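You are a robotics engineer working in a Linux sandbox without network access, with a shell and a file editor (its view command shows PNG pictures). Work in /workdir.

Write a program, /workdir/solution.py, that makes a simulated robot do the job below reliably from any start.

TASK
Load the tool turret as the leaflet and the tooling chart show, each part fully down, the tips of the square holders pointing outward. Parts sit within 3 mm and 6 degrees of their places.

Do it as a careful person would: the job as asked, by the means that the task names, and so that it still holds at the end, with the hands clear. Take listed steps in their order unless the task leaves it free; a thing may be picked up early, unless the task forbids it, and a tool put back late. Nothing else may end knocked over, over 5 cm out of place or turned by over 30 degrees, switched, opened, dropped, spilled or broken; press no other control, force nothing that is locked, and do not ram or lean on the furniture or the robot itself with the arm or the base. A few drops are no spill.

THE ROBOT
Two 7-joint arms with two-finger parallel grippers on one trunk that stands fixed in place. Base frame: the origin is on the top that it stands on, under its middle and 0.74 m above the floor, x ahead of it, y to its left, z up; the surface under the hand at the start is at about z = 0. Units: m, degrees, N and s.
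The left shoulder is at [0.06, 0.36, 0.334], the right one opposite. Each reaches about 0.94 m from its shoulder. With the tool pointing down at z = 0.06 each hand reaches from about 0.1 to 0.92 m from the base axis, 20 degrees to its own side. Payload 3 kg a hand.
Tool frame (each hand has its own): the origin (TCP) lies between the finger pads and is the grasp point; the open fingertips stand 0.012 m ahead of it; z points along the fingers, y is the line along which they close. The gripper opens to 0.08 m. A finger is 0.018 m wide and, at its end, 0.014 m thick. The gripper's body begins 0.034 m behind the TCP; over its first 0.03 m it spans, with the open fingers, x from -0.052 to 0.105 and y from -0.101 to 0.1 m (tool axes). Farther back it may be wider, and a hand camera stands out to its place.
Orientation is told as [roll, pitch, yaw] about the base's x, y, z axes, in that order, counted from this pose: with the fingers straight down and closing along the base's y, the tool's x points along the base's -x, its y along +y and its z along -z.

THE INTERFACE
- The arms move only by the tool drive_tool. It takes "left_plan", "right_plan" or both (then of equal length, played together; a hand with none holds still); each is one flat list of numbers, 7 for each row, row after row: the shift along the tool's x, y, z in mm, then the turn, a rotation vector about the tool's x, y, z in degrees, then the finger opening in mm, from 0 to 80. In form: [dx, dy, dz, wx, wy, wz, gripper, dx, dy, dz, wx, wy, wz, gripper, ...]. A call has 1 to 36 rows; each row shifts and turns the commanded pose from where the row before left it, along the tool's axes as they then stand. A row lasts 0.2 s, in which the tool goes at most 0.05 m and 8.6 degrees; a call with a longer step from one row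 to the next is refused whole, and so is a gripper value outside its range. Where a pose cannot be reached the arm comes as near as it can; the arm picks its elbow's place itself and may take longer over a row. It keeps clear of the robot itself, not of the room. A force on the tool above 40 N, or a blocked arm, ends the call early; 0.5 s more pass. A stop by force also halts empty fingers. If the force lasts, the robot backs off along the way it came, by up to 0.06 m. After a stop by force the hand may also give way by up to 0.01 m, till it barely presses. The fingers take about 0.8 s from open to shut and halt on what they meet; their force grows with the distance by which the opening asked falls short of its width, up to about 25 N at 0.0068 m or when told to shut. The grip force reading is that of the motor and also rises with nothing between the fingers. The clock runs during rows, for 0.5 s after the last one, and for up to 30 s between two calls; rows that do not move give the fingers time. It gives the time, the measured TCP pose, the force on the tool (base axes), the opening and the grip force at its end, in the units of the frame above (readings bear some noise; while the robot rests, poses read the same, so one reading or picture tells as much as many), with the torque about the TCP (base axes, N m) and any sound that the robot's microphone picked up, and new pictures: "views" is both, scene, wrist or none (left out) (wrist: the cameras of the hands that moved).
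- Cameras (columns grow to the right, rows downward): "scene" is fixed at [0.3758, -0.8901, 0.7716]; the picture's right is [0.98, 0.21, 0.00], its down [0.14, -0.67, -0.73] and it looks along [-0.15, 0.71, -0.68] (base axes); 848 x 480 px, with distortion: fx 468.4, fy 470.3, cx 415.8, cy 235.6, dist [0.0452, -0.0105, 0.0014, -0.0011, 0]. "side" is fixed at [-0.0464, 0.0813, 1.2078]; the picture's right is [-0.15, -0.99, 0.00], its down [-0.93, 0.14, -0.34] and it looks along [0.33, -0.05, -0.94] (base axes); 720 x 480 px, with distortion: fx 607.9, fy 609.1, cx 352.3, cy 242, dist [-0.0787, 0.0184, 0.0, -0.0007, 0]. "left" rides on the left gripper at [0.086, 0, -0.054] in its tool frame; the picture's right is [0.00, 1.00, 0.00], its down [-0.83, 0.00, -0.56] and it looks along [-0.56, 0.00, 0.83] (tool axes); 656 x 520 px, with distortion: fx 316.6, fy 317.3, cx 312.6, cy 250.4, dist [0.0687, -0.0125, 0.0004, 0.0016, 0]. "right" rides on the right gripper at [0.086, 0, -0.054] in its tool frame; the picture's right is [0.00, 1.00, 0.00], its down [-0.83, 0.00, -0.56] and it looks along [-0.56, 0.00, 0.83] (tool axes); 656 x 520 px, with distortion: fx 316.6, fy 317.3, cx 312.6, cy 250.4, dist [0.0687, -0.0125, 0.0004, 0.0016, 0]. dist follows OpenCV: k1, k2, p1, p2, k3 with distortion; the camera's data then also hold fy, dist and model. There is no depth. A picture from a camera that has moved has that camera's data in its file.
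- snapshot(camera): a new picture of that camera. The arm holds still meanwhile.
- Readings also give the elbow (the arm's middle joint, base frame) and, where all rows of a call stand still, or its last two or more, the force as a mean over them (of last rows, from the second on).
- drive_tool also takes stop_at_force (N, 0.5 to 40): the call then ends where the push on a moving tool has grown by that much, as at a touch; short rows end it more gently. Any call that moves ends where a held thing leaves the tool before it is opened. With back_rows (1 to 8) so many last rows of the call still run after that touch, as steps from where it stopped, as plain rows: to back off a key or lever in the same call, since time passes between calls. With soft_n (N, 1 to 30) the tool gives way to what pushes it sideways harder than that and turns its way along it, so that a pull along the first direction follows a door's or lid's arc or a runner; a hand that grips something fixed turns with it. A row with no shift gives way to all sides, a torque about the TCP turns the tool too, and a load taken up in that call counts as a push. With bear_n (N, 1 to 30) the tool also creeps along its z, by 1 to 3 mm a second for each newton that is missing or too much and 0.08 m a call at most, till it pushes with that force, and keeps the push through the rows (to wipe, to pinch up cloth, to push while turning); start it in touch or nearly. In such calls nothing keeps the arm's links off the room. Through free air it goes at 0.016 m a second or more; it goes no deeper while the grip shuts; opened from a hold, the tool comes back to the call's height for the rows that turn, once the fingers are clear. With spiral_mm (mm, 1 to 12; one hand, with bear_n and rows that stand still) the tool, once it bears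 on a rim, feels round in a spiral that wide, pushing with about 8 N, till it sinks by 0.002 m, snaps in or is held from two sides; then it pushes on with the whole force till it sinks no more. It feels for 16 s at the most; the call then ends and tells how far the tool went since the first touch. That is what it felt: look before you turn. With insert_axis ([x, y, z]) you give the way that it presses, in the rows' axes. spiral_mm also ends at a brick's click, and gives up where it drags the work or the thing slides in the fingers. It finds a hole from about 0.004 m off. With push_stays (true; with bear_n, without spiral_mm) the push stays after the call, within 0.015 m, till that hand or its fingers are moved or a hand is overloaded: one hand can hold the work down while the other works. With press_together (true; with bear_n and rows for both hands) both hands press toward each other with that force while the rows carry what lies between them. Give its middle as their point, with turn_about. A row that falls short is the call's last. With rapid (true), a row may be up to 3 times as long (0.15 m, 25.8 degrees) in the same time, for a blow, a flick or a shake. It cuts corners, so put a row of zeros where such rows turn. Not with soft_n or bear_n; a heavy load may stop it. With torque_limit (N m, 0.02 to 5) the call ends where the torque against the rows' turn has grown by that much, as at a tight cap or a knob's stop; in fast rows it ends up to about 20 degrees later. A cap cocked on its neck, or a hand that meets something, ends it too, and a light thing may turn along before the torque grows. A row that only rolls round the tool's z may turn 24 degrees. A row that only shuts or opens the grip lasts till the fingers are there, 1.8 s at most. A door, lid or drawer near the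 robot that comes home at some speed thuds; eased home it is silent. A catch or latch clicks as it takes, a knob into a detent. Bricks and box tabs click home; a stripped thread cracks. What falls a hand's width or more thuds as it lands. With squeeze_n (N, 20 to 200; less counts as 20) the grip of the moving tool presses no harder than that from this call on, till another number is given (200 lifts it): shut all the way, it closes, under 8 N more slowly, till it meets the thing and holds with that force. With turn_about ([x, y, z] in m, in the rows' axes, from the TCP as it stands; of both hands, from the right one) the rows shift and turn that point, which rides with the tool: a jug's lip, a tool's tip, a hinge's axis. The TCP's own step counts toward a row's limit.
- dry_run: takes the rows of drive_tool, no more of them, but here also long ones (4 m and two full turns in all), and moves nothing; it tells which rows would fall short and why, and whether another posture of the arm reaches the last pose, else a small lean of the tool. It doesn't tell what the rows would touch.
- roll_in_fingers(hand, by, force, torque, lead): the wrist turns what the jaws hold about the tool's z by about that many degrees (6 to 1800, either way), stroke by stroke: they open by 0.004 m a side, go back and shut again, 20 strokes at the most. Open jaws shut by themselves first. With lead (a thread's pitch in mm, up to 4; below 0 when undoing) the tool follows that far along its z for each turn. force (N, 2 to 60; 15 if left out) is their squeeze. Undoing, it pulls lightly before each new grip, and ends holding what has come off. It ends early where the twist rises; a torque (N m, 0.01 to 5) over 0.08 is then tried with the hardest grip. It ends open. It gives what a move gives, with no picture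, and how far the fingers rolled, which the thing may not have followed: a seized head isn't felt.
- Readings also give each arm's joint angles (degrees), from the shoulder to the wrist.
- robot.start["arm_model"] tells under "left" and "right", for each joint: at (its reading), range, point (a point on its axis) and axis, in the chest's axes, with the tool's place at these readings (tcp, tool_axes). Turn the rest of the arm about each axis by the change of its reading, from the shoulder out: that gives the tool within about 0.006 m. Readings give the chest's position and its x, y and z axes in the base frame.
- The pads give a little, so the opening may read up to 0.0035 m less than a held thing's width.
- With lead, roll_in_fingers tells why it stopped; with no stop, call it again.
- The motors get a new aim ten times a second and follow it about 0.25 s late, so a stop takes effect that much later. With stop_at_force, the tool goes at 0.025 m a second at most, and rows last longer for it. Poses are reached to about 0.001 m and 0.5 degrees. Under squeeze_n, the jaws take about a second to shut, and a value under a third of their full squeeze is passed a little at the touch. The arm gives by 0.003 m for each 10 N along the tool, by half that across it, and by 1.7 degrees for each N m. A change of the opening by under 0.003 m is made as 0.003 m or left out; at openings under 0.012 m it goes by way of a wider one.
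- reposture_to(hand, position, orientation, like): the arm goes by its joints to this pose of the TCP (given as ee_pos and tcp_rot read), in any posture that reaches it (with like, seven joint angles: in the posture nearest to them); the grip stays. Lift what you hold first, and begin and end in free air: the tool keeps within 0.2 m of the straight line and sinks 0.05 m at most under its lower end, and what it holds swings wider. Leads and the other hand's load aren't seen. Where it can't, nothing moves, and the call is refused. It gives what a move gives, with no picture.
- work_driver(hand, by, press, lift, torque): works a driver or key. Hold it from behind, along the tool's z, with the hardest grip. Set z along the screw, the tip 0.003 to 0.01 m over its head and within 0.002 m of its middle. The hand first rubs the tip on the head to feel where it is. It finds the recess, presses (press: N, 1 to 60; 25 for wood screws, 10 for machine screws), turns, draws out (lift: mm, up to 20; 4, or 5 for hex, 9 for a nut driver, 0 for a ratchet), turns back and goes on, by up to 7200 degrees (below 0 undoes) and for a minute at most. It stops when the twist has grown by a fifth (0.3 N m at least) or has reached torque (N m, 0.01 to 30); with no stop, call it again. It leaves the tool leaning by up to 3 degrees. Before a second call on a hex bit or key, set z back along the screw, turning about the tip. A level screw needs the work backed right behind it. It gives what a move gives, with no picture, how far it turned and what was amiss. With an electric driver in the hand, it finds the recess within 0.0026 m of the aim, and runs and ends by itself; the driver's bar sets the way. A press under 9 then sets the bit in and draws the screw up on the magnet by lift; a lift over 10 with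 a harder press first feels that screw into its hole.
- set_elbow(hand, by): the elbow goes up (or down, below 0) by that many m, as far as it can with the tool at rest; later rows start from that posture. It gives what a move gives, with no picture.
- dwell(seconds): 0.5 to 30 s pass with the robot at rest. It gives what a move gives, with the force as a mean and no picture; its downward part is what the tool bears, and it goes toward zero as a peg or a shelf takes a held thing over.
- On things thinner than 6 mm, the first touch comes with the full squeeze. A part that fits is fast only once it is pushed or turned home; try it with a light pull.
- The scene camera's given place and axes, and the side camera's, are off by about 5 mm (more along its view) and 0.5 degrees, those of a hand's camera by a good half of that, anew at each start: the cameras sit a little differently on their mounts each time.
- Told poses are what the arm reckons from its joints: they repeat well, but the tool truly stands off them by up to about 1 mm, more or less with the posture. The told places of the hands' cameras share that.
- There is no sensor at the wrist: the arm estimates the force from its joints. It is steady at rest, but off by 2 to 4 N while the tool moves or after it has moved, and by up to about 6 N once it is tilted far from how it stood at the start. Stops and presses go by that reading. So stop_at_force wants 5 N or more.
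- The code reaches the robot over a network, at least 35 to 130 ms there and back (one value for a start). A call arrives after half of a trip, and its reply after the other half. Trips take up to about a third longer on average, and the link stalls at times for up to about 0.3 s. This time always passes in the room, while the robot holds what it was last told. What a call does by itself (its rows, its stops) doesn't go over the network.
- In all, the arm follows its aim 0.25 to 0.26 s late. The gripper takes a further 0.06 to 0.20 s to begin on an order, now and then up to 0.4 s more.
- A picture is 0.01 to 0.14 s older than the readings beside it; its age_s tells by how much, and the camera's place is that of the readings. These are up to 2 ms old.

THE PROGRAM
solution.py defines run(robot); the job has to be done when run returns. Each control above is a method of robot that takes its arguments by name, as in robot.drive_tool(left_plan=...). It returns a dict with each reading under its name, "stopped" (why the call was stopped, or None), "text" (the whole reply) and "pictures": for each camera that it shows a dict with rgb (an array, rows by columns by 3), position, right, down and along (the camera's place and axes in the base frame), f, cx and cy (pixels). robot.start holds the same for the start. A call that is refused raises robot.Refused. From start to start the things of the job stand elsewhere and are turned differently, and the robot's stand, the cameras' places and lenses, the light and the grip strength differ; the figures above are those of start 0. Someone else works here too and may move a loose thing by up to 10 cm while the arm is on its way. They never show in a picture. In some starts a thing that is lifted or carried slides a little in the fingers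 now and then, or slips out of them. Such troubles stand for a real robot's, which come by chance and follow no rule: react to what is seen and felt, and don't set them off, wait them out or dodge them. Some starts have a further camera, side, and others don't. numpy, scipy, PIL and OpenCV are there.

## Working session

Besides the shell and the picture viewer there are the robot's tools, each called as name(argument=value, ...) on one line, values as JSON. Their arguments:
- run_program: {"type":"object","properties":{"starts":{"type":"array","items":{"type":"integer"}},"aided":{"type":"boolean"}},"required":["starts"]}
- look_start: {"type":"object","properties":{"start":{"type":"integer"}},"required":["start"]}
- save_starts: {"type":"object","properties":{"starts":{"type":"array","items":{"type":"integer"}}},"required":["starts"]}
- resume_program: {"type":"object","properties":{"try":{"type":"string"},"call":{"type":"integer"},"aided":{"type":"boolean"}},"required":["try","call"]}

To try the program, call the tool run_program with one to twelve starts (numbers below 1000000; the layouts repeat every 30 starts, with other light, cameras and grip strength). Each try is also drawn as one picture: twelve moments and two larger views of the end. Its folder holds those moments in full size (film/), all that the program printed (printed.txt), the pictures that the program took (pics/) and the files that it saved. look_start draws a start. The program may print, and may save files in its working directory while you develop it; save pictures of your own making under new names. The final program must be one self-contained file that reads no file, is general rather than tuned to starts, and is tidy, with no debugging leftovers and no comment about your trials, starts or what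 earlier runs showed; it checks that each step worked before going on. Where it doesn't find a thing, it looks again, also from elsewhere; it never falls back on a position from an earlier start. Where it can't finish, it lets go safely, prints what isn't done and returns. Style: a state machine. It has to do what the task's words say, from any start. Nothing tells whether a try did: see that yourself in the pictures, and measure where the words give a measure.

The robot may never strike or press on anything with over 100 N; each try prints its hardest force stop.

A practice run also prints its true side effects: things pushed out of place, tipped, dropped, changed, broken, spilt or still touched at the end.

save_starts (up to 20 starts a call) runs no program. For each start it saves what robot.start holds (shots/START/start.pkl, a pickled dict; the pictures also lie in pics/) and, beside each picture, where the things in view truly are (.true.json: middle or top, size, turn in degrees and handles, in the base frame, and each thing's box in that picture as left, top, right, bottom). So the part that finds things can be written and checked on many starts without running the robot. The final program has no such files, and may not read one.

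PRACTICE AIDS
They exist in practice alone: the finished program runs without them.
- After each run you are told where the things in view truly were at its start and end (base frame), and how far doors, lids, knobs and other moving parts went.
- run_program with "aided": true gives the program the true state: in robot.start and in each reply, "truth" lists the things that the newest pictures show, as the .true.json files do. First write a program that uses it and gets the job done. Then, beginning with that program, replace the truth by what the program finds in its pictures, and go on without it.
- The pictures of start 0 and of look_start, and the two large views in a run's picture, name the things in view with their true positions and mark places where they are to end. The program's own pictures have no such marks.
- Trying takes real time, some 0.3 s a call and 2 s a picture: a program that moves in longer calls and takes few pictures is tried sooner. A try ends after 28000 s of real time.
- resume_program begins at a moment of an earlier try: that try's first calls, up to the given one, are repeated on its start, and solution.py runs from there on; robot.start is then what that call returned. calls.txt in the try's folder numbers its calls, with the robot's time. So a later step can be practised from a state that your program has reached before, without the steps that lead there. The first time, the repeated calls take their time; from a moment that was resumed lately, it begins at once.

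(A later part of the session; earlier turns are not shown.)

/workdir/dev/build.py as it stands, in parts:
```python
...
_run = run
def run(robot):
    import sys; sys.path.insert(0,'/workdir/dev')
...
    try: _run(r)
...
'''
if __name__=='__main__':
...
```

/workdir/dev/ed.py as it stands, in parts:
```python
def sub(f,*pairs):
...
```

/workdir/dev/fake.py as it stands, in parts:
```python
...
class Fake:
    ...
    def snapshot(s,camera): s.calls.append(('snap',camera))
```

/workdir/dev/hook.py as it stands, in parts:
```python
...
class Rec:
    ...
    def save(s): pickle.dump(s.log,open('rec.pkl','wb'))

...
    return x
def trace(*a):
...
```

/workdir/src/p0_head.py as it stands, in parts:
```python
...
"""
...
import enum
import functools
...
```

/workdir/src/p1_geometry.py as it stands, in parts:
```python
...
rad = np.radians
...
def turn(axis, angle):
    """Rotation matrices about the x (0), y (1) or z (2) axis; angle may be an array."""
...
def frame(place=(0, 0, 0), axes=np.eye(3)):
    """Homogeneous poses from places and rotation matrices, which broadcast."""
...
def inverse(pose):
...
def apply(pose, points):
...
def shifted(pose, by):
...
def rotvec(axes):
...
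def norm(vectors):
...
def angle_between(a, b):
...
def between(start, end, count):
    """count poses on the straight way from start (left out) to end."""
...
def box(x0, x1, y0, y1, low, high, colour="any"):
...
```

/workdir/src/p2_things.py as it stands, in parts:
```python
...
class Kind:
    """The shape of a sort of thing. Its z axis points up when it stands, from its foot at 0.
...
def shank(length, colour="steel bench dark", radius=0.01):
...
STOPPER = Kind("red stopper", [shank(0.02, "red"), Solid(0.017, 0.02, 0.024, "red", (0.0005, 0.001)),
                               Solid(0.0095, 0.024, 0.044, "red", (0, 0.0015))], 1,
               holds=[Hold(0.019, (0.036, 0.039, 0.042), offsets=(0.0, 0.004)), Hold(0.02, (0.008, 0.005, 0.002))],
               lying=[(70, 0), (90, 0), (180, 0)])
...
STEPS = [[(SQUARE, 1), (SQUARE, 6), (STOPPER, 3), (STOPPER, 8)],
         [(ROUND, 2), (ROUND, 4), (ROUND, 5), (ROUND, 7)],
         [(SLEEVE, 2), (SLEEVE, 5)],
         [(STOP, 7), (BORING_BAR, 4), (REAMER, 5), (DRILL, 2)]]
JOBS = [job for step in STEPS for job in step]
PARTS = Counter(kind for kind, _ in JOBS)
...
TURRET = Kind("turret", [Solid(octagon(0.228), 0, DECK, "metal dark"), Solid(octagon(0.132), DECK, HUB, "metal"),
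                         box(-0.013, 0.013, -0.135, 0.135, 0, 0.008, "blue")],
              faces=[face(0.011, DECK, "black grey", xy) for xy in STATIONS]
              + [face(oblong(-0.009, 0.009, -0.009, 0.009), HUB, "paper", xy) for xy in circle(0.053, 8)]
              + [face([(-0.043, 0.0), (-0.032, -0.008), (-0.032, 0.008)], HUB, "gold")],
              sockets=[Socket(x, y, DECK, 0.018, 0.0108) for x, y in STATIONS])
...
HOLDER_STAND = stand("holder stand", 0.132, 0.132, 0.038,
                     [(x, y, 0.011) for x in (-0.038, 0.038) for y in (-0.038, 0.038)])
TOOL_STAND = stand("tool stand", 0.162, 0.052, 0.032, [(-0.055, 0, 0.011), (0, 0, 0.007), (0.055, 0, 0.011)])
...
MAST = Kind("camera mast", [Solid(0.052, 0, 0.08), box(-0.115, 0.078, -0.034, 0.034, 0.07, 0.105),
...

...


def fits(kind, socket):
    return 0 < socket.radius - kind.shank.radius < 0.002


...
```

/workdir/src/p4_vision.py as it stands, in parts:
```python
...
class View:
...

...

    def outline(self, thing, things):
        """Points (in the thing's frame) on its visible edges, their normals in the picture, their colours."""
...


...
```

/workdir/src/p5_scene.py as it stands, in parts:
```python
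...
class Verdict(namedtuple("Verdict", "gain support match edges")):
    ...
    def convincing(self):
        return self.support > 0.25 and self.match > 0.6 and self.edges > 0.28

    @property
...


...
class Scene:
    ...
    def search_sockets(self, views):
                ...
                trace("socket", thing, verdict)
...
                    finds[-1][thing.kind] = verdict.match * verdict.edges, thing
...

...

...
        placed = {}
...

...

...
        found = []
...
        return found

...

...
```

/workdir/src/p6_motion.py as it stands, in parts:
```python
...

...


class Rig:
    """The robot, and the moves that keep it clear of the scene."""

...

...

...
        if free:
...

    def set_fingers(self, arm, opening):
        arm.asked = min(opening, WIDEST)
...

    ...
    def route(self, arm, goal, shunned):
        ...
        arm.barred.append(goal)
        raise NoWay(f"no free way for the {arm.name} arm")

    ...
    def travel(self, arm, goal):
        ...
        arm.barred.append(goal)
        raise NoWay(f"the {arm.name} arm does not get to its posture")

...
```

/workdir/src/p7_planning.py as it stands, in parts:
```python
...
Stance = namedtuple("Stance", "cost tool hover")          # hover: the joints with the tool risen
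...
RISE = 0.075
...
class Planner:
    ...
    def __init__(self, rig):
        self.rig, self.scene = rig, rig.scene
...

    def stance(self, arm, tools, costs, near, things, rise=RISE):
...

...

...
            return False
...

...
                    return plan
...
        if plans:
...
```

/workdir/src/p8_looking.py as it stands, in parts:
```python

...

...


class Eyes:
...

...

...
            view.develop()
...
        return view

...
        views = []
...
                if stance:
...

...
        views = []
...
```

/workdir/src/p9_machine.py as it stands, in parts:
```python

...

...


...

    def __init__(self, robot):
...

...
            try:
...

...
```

```bash
cd /workdir/dev && python - <<'E'
from ed import *
sub('p4_vision.py',('''    def outline(self, thing, things):''','''    def shows(self, thing, things):
        """Whether a good share of the thing is in the picture and not behind the other things."""
        points = apply(thing.pose, thing.kind.key.vertices)
        pixels, depths = self.project(points), self.depth(points)
        hiding = self.expect([other for other in things if other is not thing], pixels)[0]
        return ((self.flags_at(pixels) > 0) & (depths > 0.03) & (hiding > depths - 0.003)).mean() > 0.4

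    def outline(self, thing, things):'''))
sub('p2_things.py',('''def fits(kind, socket):''','''def sits(part, pose):
    """Whether the part is at the pose, with a margin to what the task allows."""
    offset = inverse(pose) @ part.pose
    angle = angle_between(offset[:3, 2], Z) if part.kind.symmetric else norm(rotvec(offset[:3, :3]))
    return norm(apply(offset, part.kind.middle[None])[0] - part.kind.middle) < 0.0025 and angle < rad(4.5)


def fits(kind, socket):'''))
open('/workdir/src/p5_scene.py','a').write('''

    def placed(self):
        """The parts that sit in their places, by job."""
        placed = {}
        for turret, job in itertools.product(self.all(TURRET), JOBS):
            seat = loaded(turret, placed)[job].pose
            placed.update((job, part) for part in self.all(job[0]) if sits(part, seat))
        return placed

    def confirm(self, thing, views):
        """Tells whether the thing is still there, and corrects its pose if it is."""
        before = thing.pose
        verdict = self.judge(thing, views)
        trace("confirm", thing, verdict, before)
        if not verdict.plausible:
            thing.pose = before
        return verdict.plausible

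    def gone(self, view):
        """The loose things whose colours are plainly not where the view should show them."""
        found = []
        for thing in self.all(*PARTS, HOLDER_STAND, TOOL_STAND):
            if view.depth(thing.middle) < 0.35 and view.shows(thing, self.things):
                evidence = self.evidence(thing.kind, [view], thing.middle, 0.003, [thing], 1.5)
                if evidence.views:
                    match = evidence.weigh(thing.kind.solids + thing.kind.faces, thing.pose[None])
                    trace("glance", thing, np.ravel(match))
                    if match[2][0] < 0.3:
                        found.append(thing)
        return found

    def review(self, views):
        """Forgets the loose things that the views show to be gone, and searches for all that is missing."""
        for thing in self.all(HOLDER_STAND, TOOL_STAND) + self.all(*PARTS):
            showing = [view for view in views if view.shows(thing, self.things)]
            if showing and not self.confirm(thing, showing):
                self.things.remove(thing)
        self.search_furniture(views)
        self.search_parts(views)

    def register(self, view, load):
        """Corrects the place of a view by the turret in it; tells by how much its told place was off."""
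        turret = self.all(TURRET)[0]
        seen = Thing(TURRET, turret.pose)
        edges = fit(seen, [view], self.without(turret) + [load], ANY_WAY[:3], 0.003)
        error = seen.middle - turret.middle
        trace("register", error, edges)
        if edges < 0.2 or norm(error) > 0.004:
            return np.zeros(3)
        view.told, view.tool = shifted(view.told, -error), shifted(view.tool, -error)
        return error

    def measure(self, load, view):
        """Finds how the load lies in the fingers, between which it can slide and tip; tells whether it did."""
        x, y, z = view.tool[:3, :3].T
        ways = np.array([np.r_[x, 0 * x], np.r_[z, 0 * z], np.r_[0 * y, 30 * y]])
        held = Thing(load.kind, view.tool @ load.pose)
        verdict = self.judge(held, [view], ways)
        first = held.pose
        if verdict.edges < 0.5:
            slid = Thing(load.kind, view.tool @ load.pose)
            evidence = self.evidence(load.kind, [view], slid.middle, 0.02, fineness=1.5)
            slid.pose = evidence.climb(load.kind, slid.pose[None], ways, 0.006, self.chance)
            other = self.judge(slid, [view], ways)
            trace("slid", slid, other)
            if other.edges > verdict.edges + 0.05:
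                held, verdict = slid, other
        trace("measure", held, verdict, view.tool @ load.pose)
        if verdict.plausible:
            load.pose = inverse(view.tool) @ held.pose
        return verdict.plausible
''')
sub('p5_scene.py',('''        return self.support > 0.25 and self.match > 0.6 and self.edges > 0.28
''','''        return self.support > 0.25 and self.match > 0.6 and self.edges > 0.28

    @property
    def plausible(self):
        return self.match > 0.5 and self.edges > 0.25
'''),('if verdict.match > 0.5 and verdict.edges > 0.25:','if verdict.plausible:'))
open('/workdir/src/p7_planning.py','a').write('''

    def in_the_way(self, seat, loose):
        """The loose parts that keep a part from coming down onto its seat."""
        points = np.vstack([apply(shifted(seat.pose, z * Z), seat.kind.surface) for z in (0, 0.03, 0.06)])
        return [part for part in loose if part.distance(points).min() < 0.002]

    def endangered(self, part, seats):
        """Whether the parts that go into the turret before this one would make it hard to pick up."""
        last = max(index for index, (kind, _) in enumerate(JOBS) if kind is part.kind)
        future = list(seats.values())[:max(last, len(STEPS[0]))]
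        if min(norm(other.middle - part.middle) for other in future) > 0.2:
            return False
        later = self.effort(part, self.scene.without(part) + future)
        return later > 4 and self.effort(part, self.scene.without(part)) < later - 1

    def next_carry(self, jobs, placed):
        """A plan that does one of the jobs, or else makes way for one; or None."""
        seats = loaded(self.scene.all(TURRET)[0], placed)
        loose = [part for part in self.scene.all(*PARTS) if part not in placed.values()]
        loose.sort(key=lambda part: -round(part.axis[2], 1))
        for part in loose:
            if part not in self.assessed:
                self.assessed.add(part)
                if self.endangered(part, seats) and (plan := self.carry(part, self.rests(part))):
                    return plan
        plans, obstacles = [], []
        for job, part in itertools.product(jobs, loose):
            if part.kind is job[0]:
                blocking = self.in_the_way(seats[job], [other for other in loose if other is not part])
                obstacles += blocking
                if not blocking and (plan := self.carry(part, [seats[job].pose])):
                    if plan.cost < EASY:
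                        return plan._replace(job=job)
                    plans.append(plan._replace(job=job))
        if plans:
            return min(plans, key=lambda plan: plan.cost)
        wanted = [part for part in loose if any(part.kind is kind for kind, _ in jobs)]
        near = [other for part in wanted + [seats[job] for job in jobs] for other in loose
                if norm(other.middle - part.middle) < 0.12]
        plans = (self.carry(part, self.rests(part)) for part in dict.fromkeys(obstacles + wanted + near))
        return next(filter(None, plans), None)
''')
sub('p7_planning.py',('Plan = namedtuple("Plan", "cost arm part width pick goal")','Plan = namedtuple("Plan", "cost arm part width pick goal job", defaults=[None])\nEASY = 5.5                                                # a plan of this cost is taken without seeking a better one'),
('''        self.rig, self.scene = rig, rig.scene
''','''        self.rig, self.scene = rig, rig.scene
        self.assessed = set()                             # parts known to stay within easy reach
'''))
open('/workdir/src/p8_looking.py','w').write('''

# ----------------------------------------------------------------------------------- looking

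# The survey's camera places (x, y toward the arm's own side, z), with yaw and dip in degrees.
SURVEY = np.array([(0.2, -0.03, 0.42, -20, 80), (0.22, 0.2, 0.42, -40, 88), (0.33, 0.08, 0.46, 0, 90),
                   (0.44, 0.15, 0.5, 90, 88), (0.44, 0.58, 0.5, 90, 88), (0.34, 0.4, 0.46, 0, 90),
                   (0.18, 0.6, 0.44, 35, 88), (0.3, 0.72, 0.44, 0, 88)])
UNSEEN = Thing(Kind("all that may stand on the bench",
                    [box(0.17, 0.8, -1, 1, 0, 0.27), box(-0.1, 0.2, -1, 1, 0, 0.13), box(0.76, 0.9, -1, 1, 0, 0.9)]))


class Eyes:
    """Takes the hand cameras to where they see what is asked."""

    def __init__(self, planner):
        self.planner, self.rig, self.scene = planner, planner.rig, planner.scene

    def snap(self, arm):
        view = View(arm, self.rig.other(arm), self.rig.robot.snapshot(camera=arm.name)["pictures"][arm.name])
        if arm.white is not None:
            view.develop()
        trace("snap", view, self.scene)
        return view

    def tour(self, arm, shots):
        """A view for each shot that the arm can get to; a shot is a list of tool poses, the best first."""
        self.rig.park(self.rig.other(arm))
        views = []
        for tools in shots:
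            stance = self.planner.viewpoint(arm, tools)
            with contextlib.suppress(NoWay):
                if stance:
                    self.rig.travel(arm, stance.hover)
                    views.append(self.snap(arm))
        return views

    def everywhere(self, scatter=0.0):
        """Views of the whole bench, from the survey's places or scattered about them."""
        views = []
        for arm in self.rig.arms:
            places = SURVEY + scatter * self.scene.chance.normal(0, (0.05, 0.05, 0.03, 30, 8), SURVEY.shape)
            views += self.tour(arm, [looking(np.array([x, y * arm.side, z]), 0, rad(yaw * arm.side), rad(dip))
                                     for x, y, z, yaw, dip in places])
        return views

    def around(self, place, distance, arm=None):
        """Views of a place from three sides, by the given arm or the nearer one."""
        arm = arm or min(self.rig.arms, key=lambda arm: norm(arm.shoulder - place))
        heading = np.arctan2(*(place - arm.shoulder)[1::-1]) + self.scene.chance.normal(0, 0.15)
        return self.tour(arm, [[looking(place, distance * far, heading + rad(side + swing), rad(dip))
                                for far in (1, 1.3) for dip in (58, 72) for swing in (0, 20, -20)]
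                               for side in (-80, 0, 80)])
''')
sub('p0_head.py',('import copy\n','import contextlib\n'))
sub('p6_motion.py',('''class Rig:''','''class NoWay(Trouble):
    """An arm cannot get to a posture; nothing was touched."""


class Rig:'''),('raise Trouble(f"no free way','raise NoWay(f"no free way'),('raise Trouble(f"the {arm.name} arm does not get','raise NoWay(f"the {arm.name} arm does not get'),
('''    def set_fingers(self''','''    def rise(self, arm, height):
        """Lifts the tool by that much, or as far as the arm follows freely."""
        poses = between(arm.pose, shifted(arm.pose, height * Z), 8)
        way = arm.follow(arm.joints, poses)
        room = self.link_room(arm, way, self.scene.things, self.other(arm).joints)
        free = np.cumprod((arm.slack(way).min(1) > rad(1)) & (room > min(room[0], 0) - 0.004)).sum()
        if free:
            self.drive(arm, poses[free - 1])

    def set_fingers(self'''))
open('/workdir/src/p9_machine.py','w').write('''

# ------------------------------------------------------------------------- the state machine

State = enum.Enum("State", "SURVEY CHOOSE APPROACH GRIP CARRY ALIGN LOWER RELEASE RECOVER REVIEW INSPECT LET_GO DONE")
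UPSIDE_DOWN = frame(Z * STOPPER.length, turn(0, np.pi))
KNOB_OR_SHANK = 0.0193                                    # a stopper's knob is thinner than this, its shank thicker
MOST_TROUBLES, MOST_CARRIES, MOST_SEARCHES = 30, 45, 3


class Loader:
    """Each state is the method of that name; it checks its own result and returns the next state."""

    def __init__(self, robot):
        self.rig = Rig(robot)
        self.scene = self.rig.scene
        self.planner = Planner(self.rig)
        self.eyes = Eyes(self.planner)
        self.arm = self.rig.arms[0]
        self.plan = None                                  # the carry in hand
        self.target = None                                # the tool pose that the hand is making for
        self.doubt = None                                 # the place to look at after a trouble
        self.troubles = self.carries = self.searches = self.attempts = 0
        self.inspected = False

    def run(self):
        state = State.SURVEY
        while state is not State.DONE:
            try:
                trace("state", state.name)
                state = getattr(self, state.name.lower())()
            except (Trouble, self.rig.robot.Refused) as trouble:
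                print(f"{state.name.lower()}: {trouble}")
                self.troubles += 1
                state = (State.DONE if state is State.LET_GO else
                         State.RECOVER if self.troubles < MOST_TROUBLES else State.LET_GO)
        placed = self.scene.placed()
        undone = [f"{kind.name} in station {station}" for kind, station in JOBS if (kind, station) not in placed]
        print("Not done: " + ", ".join(undone) if undone else "The turret is loaded.")

    def survey(self):
        """Finds all things, and how the cameras sit on the hands."""
        self.scene.things[:] = self.scene.all(MAST, FOOT) + [UNSEEN]
        for arm in self.rig.arms:
            self.rig.rise(arm, max(0.34 - arm.pose[2, 3], 0.001))
        views = self.eyes.everywhere(scatter=min(self.troubles, 1))
        self.scene.things.remove(UNSEEN)
        self.scene.balance(views)
        self.scene.find_bench(views)
        self.scene.search_furniture(views)
        if any(self.scene.missing()[kind] for kind in (TURRET, *BOARDS)):
            self.scene.bench = None
            raise Trouble("the turret or a board is not to be seen")
        self.scene.calibrate(views)
        self.scene.prop_boards(views)
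        self.scene.search_parts(views)
        hub = self.scene.all(TURRET)[0].middle
        for arm in self.rig.arms[::-1]:
            views += self.eyes.around(hub, 0.22, arm)
        self.scene.calibrate(views)
        for part in self.scene.all(*PARTS):
            self.scene.confirm(part, views)
        self.doubt = hub
        return State.REVIEW if self.scene.missing() else State.CHOOSE

    def choose(self):
        """Plans the next carry for the first step of the leaflet that is not done."""
        placed = self.scene.placed()
        steps = [[job for job in step if job not in placed] for step in STEPS]
        if not any(steps):
            return State.LET_GO if self.inspected else State.INSPECT
        self.plan = self.planner.next_carry(next(filter(None, steps)), placed)
        trace("plan", self.plan)
        if self.plan and self.carries < MOST_CARRIES:
            self.arm, self.inspected = self.plan.arm, False
            return State.APPROACH
        self.searches += 1
        self.doubt = None
        for arm in self.rig.arms:
            arm.barred.clear()
        return State.REVIEW if self.searches <= MOST_SEARCHES and not self.plan else State.LET_GO

    def sight(self):
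        """Looks at the part before the hand; tells by how far the hand has to correct its aim."""
        part, view = self.plan.part, self.eyes.snap(self.arm)
        before = part.pose
        if view.shows(part, self.scene.things) and not self.scene.confirm(part, [view]):
            raise Trouble(f"the {part.kind.name} is not where it was")
        for thing in self.scene.gone(view):
            self.doubt = thing.middle
            raise Trouble(f"a {thing.kind.name} is not where it was")
        aim, self.target = self.target, part.pose @ inverse(before) @ self.target
        return norm(self.target[:3, 3] - aim[:3, 3])

    def approach(self):
        """Brings the open hand over the part, and looks whether it is still there."""
        arm, part = self.arm, self.plan.part
        self.target, self.doubt = self.plan.pick.tool, part.middle
        self.rig.park(self.rig.other(arm))
        self.rig.set_fingers(arm, opening_for(self.target, self.plan.width, self.scene.without(part)))
        try:
            self.rig.travel(arm, self.plan.pick.hover)
        except NoWay:
            return State.CHOOSE
        self.carries += 1
        return State.GRIP if self.sight() < 0.004 else State.CHOOSE

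    def grip(self):
        """Comes down round the part, shuts the fingers, checks their opening and lifts."""
        arm, part = self.arm, self.plan.part
        self.rig.glide(arm, shifted(self.target, RISE * Z))
        self.rig.glide(arm, self.target, 0.005, stop_at_force=7)
        if self.sight() > 0.001:
            self.rig.glide(arm, self.target, 0.003, stop_at_force=7)
        opening = arm.asked
        self.rig.set_fingers(arm, 0)
        load = Thing(part.kind, inverse(self.target) @ part.pose)
        trace("grip", part, self.plan.width, arm.opening)
        if abs(arm.opening - self.plan.width) > 0.0025:
            self.rig.set_fingers(arm, opening)
            raise Trouble(f"the fingers did not close on the {part.kind.name}")
        if part.kind is STOPPER and (arm.opening < KNOB_OR_SHANK) != (self.plan.width < KNOB_OR_SHANK):
            part.pose = part.pose @ UPSIDE_DOWN
            self.rig.set_fingers(arm, opening)
            self.rig.rise(arm, RISE)
            return State.CHOOSE
        arm.load, self.attempts = load, 0
        self.scene.things.remove(part)
        self.rig.glide(arm, shifted(arm.pose, RISE * Z), 0.015)
        if not self.scene.measure(arm.load, self.eyes.snap(arm)):
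            print(f"grip: the {part.kind.name} is hard to see in the fingers")
        return State.CARRY

    def carry(self):
        """Takes the load over its goal; failing that, over a place where it can be set aside."""
        arm, plan = self.arm, self.plan
        self.attempts += 1
        goals = itertools.chain([plan.goal] * (self.attempts < 5), self.planner.rests(plan.part), [plan.part.pose])
        for goal in goals:
            for _ in range(3):
                stance = self.planner.set_down(arm, goal)
                if not stance:
                    break
                with contextlib.suppress(NoWay):
                    self.rig.travel(arm, stance.hover)
                    self.plan = plan._replace(goal=stance.tool @ arm.load.pose, job=plan.job if goal is plan.goal else None)
                    return State.ALIGN
        raise Trouble(f"there is no place for the {plan.part.kind.name}")

    def aim(self):
        """Sees where the load is in the fingers and where its seat is; tells by how far the aim changed."""
        arm, goal = self.arm, self.plan.goal
        before, view = goal @ inverse(arm.load.pose), self.eyes.snap(arm)
        error = np.zeros(3)
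        if self.plan.job:
            error = self.scene.register(view, Thing(arm.load.kind, view.tool @ arm.load.pose))
        self.scene.measure(arm.load, view)
        self.target = shifted(goal @ inverse(arm.load.pose), error)
        return norm(apply(self.target, BODY_POINTS) - apply(before, BODY_POINTS)).max()

    def align(self):
        """Brings the load in line with its goal, just above where it will first touch."""
        arm = self.arm
        if self.aim() > 0.008 and self.attempts < 7:
            return State.CARRY
        hosts = Thing(arm.load.kind, self.plan.goal)
        heights = np.arange(0, RISE, 0.002)
        gaps = clearance(self.scene.things, apply(shifted(self.plan.goal, heights[:, None] * Z), arm.load.kind.shank.vertices))
        near = heights[min(np.argmax(gaps > 0.008) or len(heights), len(heights) - 1)]
        self.rig.glide(arm, shifted(self.target, RISE * Z))
        self.rig.glide(arm, shifted(self.target, near * Z), 0.005, stop_at_force=8)
        self.aim()
        self.rig.glide(arm, shifted(self.target, near * Z), 0.003)
        return State.LOWER

    def lower(self):
        """Presses the load lightly home, and feels for the hole if it stops on the rim."""
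        arm = self.arm
        stopped = self.rig.drive(arm, shifted(self.target, -0.002 * Z), 0.0025, stop_at_force=10 if self.plan.job else 6)
        short = arm.pose[2, 3] - self.target[2, 3]
        trace("lower", stopped, short, arm.force)
        if short > 0.003 and self.plan.job and self.holds():
            down = (-arm.pose[2, :3]).tolist()
            stopped = self.rig.command("drive_tool", **{f"{arm.name}_plan": [0.0] * 14}, bear_n=8, spiral_mm=4, insert_axis=down)
            self.rig.drive(arm, shifted(arm.pose, (self.target[2, 3] - 0.002 - arm.pose[2, 3]) * Z), 0.0025, stop_at_force=12)
            short = arm.pose[2, 3] - self.target[2, 3]
            trace("spiral", stopped, short, arm.force)
        if not self.holds():
            raise Trouble(f"the {arm.load.kind.name} slipped out")
        if short > 0.003 and self.attempts < 7:
            raise Trouble(f"the {arm.load.kind.name} stops {short * 1000:.0f} mm short")
        return State.RELEASE

    def release(self):
        """Lets go, rises, and looks whether the part stays as it was set."""
        arm = self.arm
        part = Thing(arm.load.kind, self.plan.goal)
        self.doubt = part.middle
        self.rig.set_fingers(arm, opening_for(arm.pose, round(arm.opening, 3), self.scene.things))
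        arm.load = None
        self.scene.things.append(part)
        self.rig.glide(arm, shifted(arm.pose, RISE * Z), 0.015)
        view = self.eyes.snap(arm)
        if self.plan.job:
            self.scene.register(view, part)
        if not view.shows(part, self.scene.things):
            return State.REVIEW
        if not self.scene.confirm(part, [view]) or (self.plan.job and not sits(part, self.plan.goal)):
            raise Trouble(f"the {part.kind.name} does not stay as it was set")
        self.planner.assessed.add(part)
        return State.CHOOSE

    def holds(self):
        return self.arm.load is not None and self.arm.opening > 0.008

    def recover(self):
        """Gets the hand clear after a trouble; a part that is still held is carried on."""
        arm = self.arm
        if self.scene.bench is None:
            return State.SURVEY
        if self.holds():
            self.rig.rise(arm, max(0.14 - (arm.pose @ arm.load.pose)[2, 3], 0.01))
            self.scene.measure(arm.load, self.eyes.snap(arm))
            return State.CARRY
        if arm.load:
            arm.load, self.doubt = None, arm.pose[:3, 3] * (1, 1, 0)
        self.rig.rise(arm, max(0.22 - arm.pose[2, 3], 0.01))
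        return State.REVIEW

    def review(self):
        """Looks again where there is doubt, and over the whole bench if something stays missing."""
        views = []
        if self.doubt is not None:
            views = self.eyes.around(self.doubt, 0.28)
            self.scene.review(views)
        if self.scene.missing() or not views:
            self.scene.review(views + self.eyes.everywhere(scatter=1))
        trace("review", self.scene)
        return State.CHOOSE

    def inspect(self):
        """Looks at the loaded turret from all sides."""
        hub = self.scene.all(TURRET)[0].middle + 0.05 * Z
        self.scene.review([view for arm in self.rig.arms for view in self.eyes.around(hub, 0.28, arm)])
        self.inspected = True
        return State.CHOOSE

    def let_go(self):
        """Sets down what is still held, and takes both hands away."""
        arm = self.arm
        if self.holds():
            self.rig.drive(arm, shifted(arm.pose, -arm.pose[2, 3] * Z), 0.005, stop_at_force=6)
            self.rig.set_fingers(arm, arm.opening + 2 * PLAY)
            arm.load = None
            self.rig.rise(arm, 2 * RISE)
        for arm in (arm, self.rig.other(arm)):
            self.rig.park(arm)
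        return State.DONE


def run(robot):
    Loader(robot).run()
''')
open('/workdir/dev/hook.py','a').write('''
TR=[];REC=[None]
def slim(x):
    n=type(x).__name__
    if n=='Thing': return (x.kind.name,x.pose.copy())
    if n=='Verdict': return np.array(x,float)
    if n=='Scene': return dict(things=[slim(t) for t in x.things],bench=None if x.bench is None else x.bench.kind.vertices)
    if n=='View': return dict(arm=x.arm.name,mount=x.arm.mount.copy(),white=x.arm.white,load=slim(x.arm.load))
    if n=='Plan': return dict(cost=x.cost,arm=x.arm.name,part=slim(x.part),width=x.width,tool=x.pick.tool,hover=x.pick.hover,goal=x.goal,job=x.job and x.job[1])
    if isinstance(x,np.ndarray): return x.copy()
    return x
def trace(*a):
    TR.append((len(REC[0].log)-1,time.process_time(),*map(slim,a)))
''')
sub('/workdir/dev/build.py',("""    from hook import Rec
    r=Rec(robot)
    try: _run(r)
    finally: r.save()
""","""    import hook,pickle
    r=hook.REC[0]=hook.Rec(robot); globals()['trace']=hook.trace; hook.TR.clear()
    try: _run(r)
    finally: r.save(); pickle.dump(hook.TR,open('trace.pkl','wb'))
"""))
E
cd /workdir && python dev/build.py dev && python -c "import solution"
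```

```text
1814 lines
```

run_program(starts=[0,2], aided=true)

```text
start 0: the program ran to its end; ended at 1858 s after 1197 calls; force stops 0; side effects: none; picture: runs/011_start0/film.png
truly, at the start (base frame, m): round tool holder middle [0.475, 0.374, 0.034], turned 93.0 degrees; round tool holder middle [0.187, 0.09, 0.034], turned -27.0 degrees; round tool holder middle [0.339, -0.485, 0.034], turned -4.0 degrees; round tool holder middle [0.463, -0.157, 0.034], turned -68.0 degrees; square tool holder middle [0.155, 0.21, 0.033], turned -62.0 degrees; square tool holder middle [0.295, -0.329, 0.033], turned -10.0 degrees; blanking stopper middle [0.386, 0.254, 0.022], turned 129.0 degrees; blanking stopper middle [0.122, -0.16, 0.022], turned -76.0 degrees; reducing sleeve middle [0.419, 0.176, 0.019], turned 107.0 degrees; reducing sleeve middle [0.067, -0.235, 0.019], turned -113.0 degrees; twist drill middle [0.279, 0.426, 0.062], turned -74.0 degrees; reamer middle [0.315, -0.4, 0.049], turned -90.0 degrees; boring bar middle [0.332, 0.441, 0.05], turned -74.0 degrees; stock stop middle [0.217, -0.474, 0.034], turned 35.0 degrees; leaflet middle [0.609, 0.12, 0.133], turned -84.0 degrees; tooling chart middle [0.644, -0.378, 0.133], turned -88.0 degrees
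truly, at the end (base frame, m): round tool holder middle [0.401, -0.061, 0.058], turned 144.0 degrees; round tool holder middle [0.426, 0.0, 0.058], turned -68.0 degrees; round tool holder middle [0.34, 0.086, 0.058], turned -35.0 degrees; round tool holder middle [0.279, -0.061, 0.058], turned -166.0 degrees; square tool holder middle [0.41, 0.07, 0.057], turned 45.0 degrees; square tool holder middle [0.241, 0.0, 0.057], turned 180.0 degrees; blanking stopper middle [0.34, -0.086, 0.058], turned 28.0 degrees; blanking stopper middle [0.279, 0.061, 0.058], turned -121.0 degrees; reducing sleeve middle [0.426, -0.001, 0.085], turned -121.0 degrees; reducing sleeve middle [0.279, -0.061, 0.085], turned -55.0 degrees; twist drill middle [0.279, 0.426, 0.062], turned -74.0 degrees; reamer middle [0.314, -0.277, 0.007], turned -52.0 degrees; boring bar middle [0.401, -0.061, 0.11], turned -141.0 degrees; stock stop middle [0.34, 0.086, 0.098], turned 100.0 degrees
grip: the left hand fell short (out of reach)
grip: the left hand fell short (out of reach)
grip: the left hand fell short (out of reach)
lower: the stock stop stops 6 mm short
release: the stock stop does not stay as it was set
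grip: the reamer is hard to see in the fingers
lower: the reamer stops 17 mm short
release: the left hand fell short (out of reach)
grip: the fingers did not close on the reamer
release: the boring bar does not stay as it was set
grip: the fingers did not close on the reamer
lower: the boring bar stops 4 mm short
release: the boring bar does not stay as it was set
grip: the fingers did not close on the reamer
Not done: sleeve in station 5, boring bar in station 4, reamer in station 5, twist drill in station 2

start 2: the program ran to its end; ended at 839 s after 533 calls; force stops 0; side effects: none; picture: runs/011_start2/film.png
truly, at the start (base frame, m): round tool holder middle [0.467, 0.169, 0.034], turned -80.0 degrees; round tool holder middle [0.225, -0.036, 0.034], turned -98.0 degrees; round tool holder middle [0.241, -0.349, 0.034], turned -98.0 degrees; round tool holder middle [0.437, -0.378, 0.034], turned 69.0 degrees; square tool holder middle [0.182, -0.21, 0.033], turned -7.0 degrees; square tool holder middle [0.129, -0.489, 0.033], turned 80.0 degrees; blanking stopper middle [0.431, 0.101, 0.022], turned -39.0 degrees; blanking stopper middle [0.41, -0.45, 0.022], turned -103.0 degrees; reducing sleeve middle [0.408, 0.16, 0.019], turned 163.0 degrees; reducing sleeve middle [0.169, -0.583, 0.019], turned 143.0 degrees; twist drill middle [0.273, 0.207, 0.062], turned -92.0 degrees; reamer middle [0.318, -0.622, 0.049], turned -102.0 degrees; boring bar middle [0.328, 0.205, 0.05], turned -92.0 degrees; stock stop middle [0.33, -0.368, 0.034], turned 111.0 degrees; leaflet middle [0.595, -0.124, 0.133], turned -90.0 degrees; holder stand middle [0.295, -0.475, 0.019], turned -90.0 degrees
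truly, at the end (base frame, m): round tool holder middle [0.401, -0.261, 0.058], turned -65.0 degrees; round tool holder middle [0.34, -0.114, 0.058], turned -158.0 degrees; round tool holder middle [0.426, -0.2, 0.058], turned -142.0 degrees; round tool holder middle [0.279, -0.261, 0.058], turned 54.0 degrees; square tool holder middle [0.242, -0.2, 0.057], turned -180.0 degrees; square tool holder middle [0.409, -0.131, 0.057], turned 45.0 degrees; blanking stopper middle [0.279, -0.139, 0.058], turned 11.0 degrees; blanking stopper middle [0.34, -0.286, 0.058], turned -91.0 degrees; reducing sleeve middle [0.279, -0.261, 0.085], turned 76.0 degrees; reducing sleeve middle [0.426, -0.2, 0.085], turned -148.0 degrees; twist drill middle [0.279, -0.261, 0.122], turned -61.0 degrees; reamer middle [0.426, -0.2, 0.109], turned -35.0 degrees; boring bar middle [0.401, -0.261, 0.11], turned -48.0 degrees; stock stop middle [0.34, -0.113, 0.098], turned -130.0 degrees; tool stand middle [0.318, -0.622, 0.016], turned -102.0 degrees
lower: the red stopper stops 9 mm short
release: the square holder does not stay as it was set
release: the square holder does not stay as it was set
The turret is loaded.
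```

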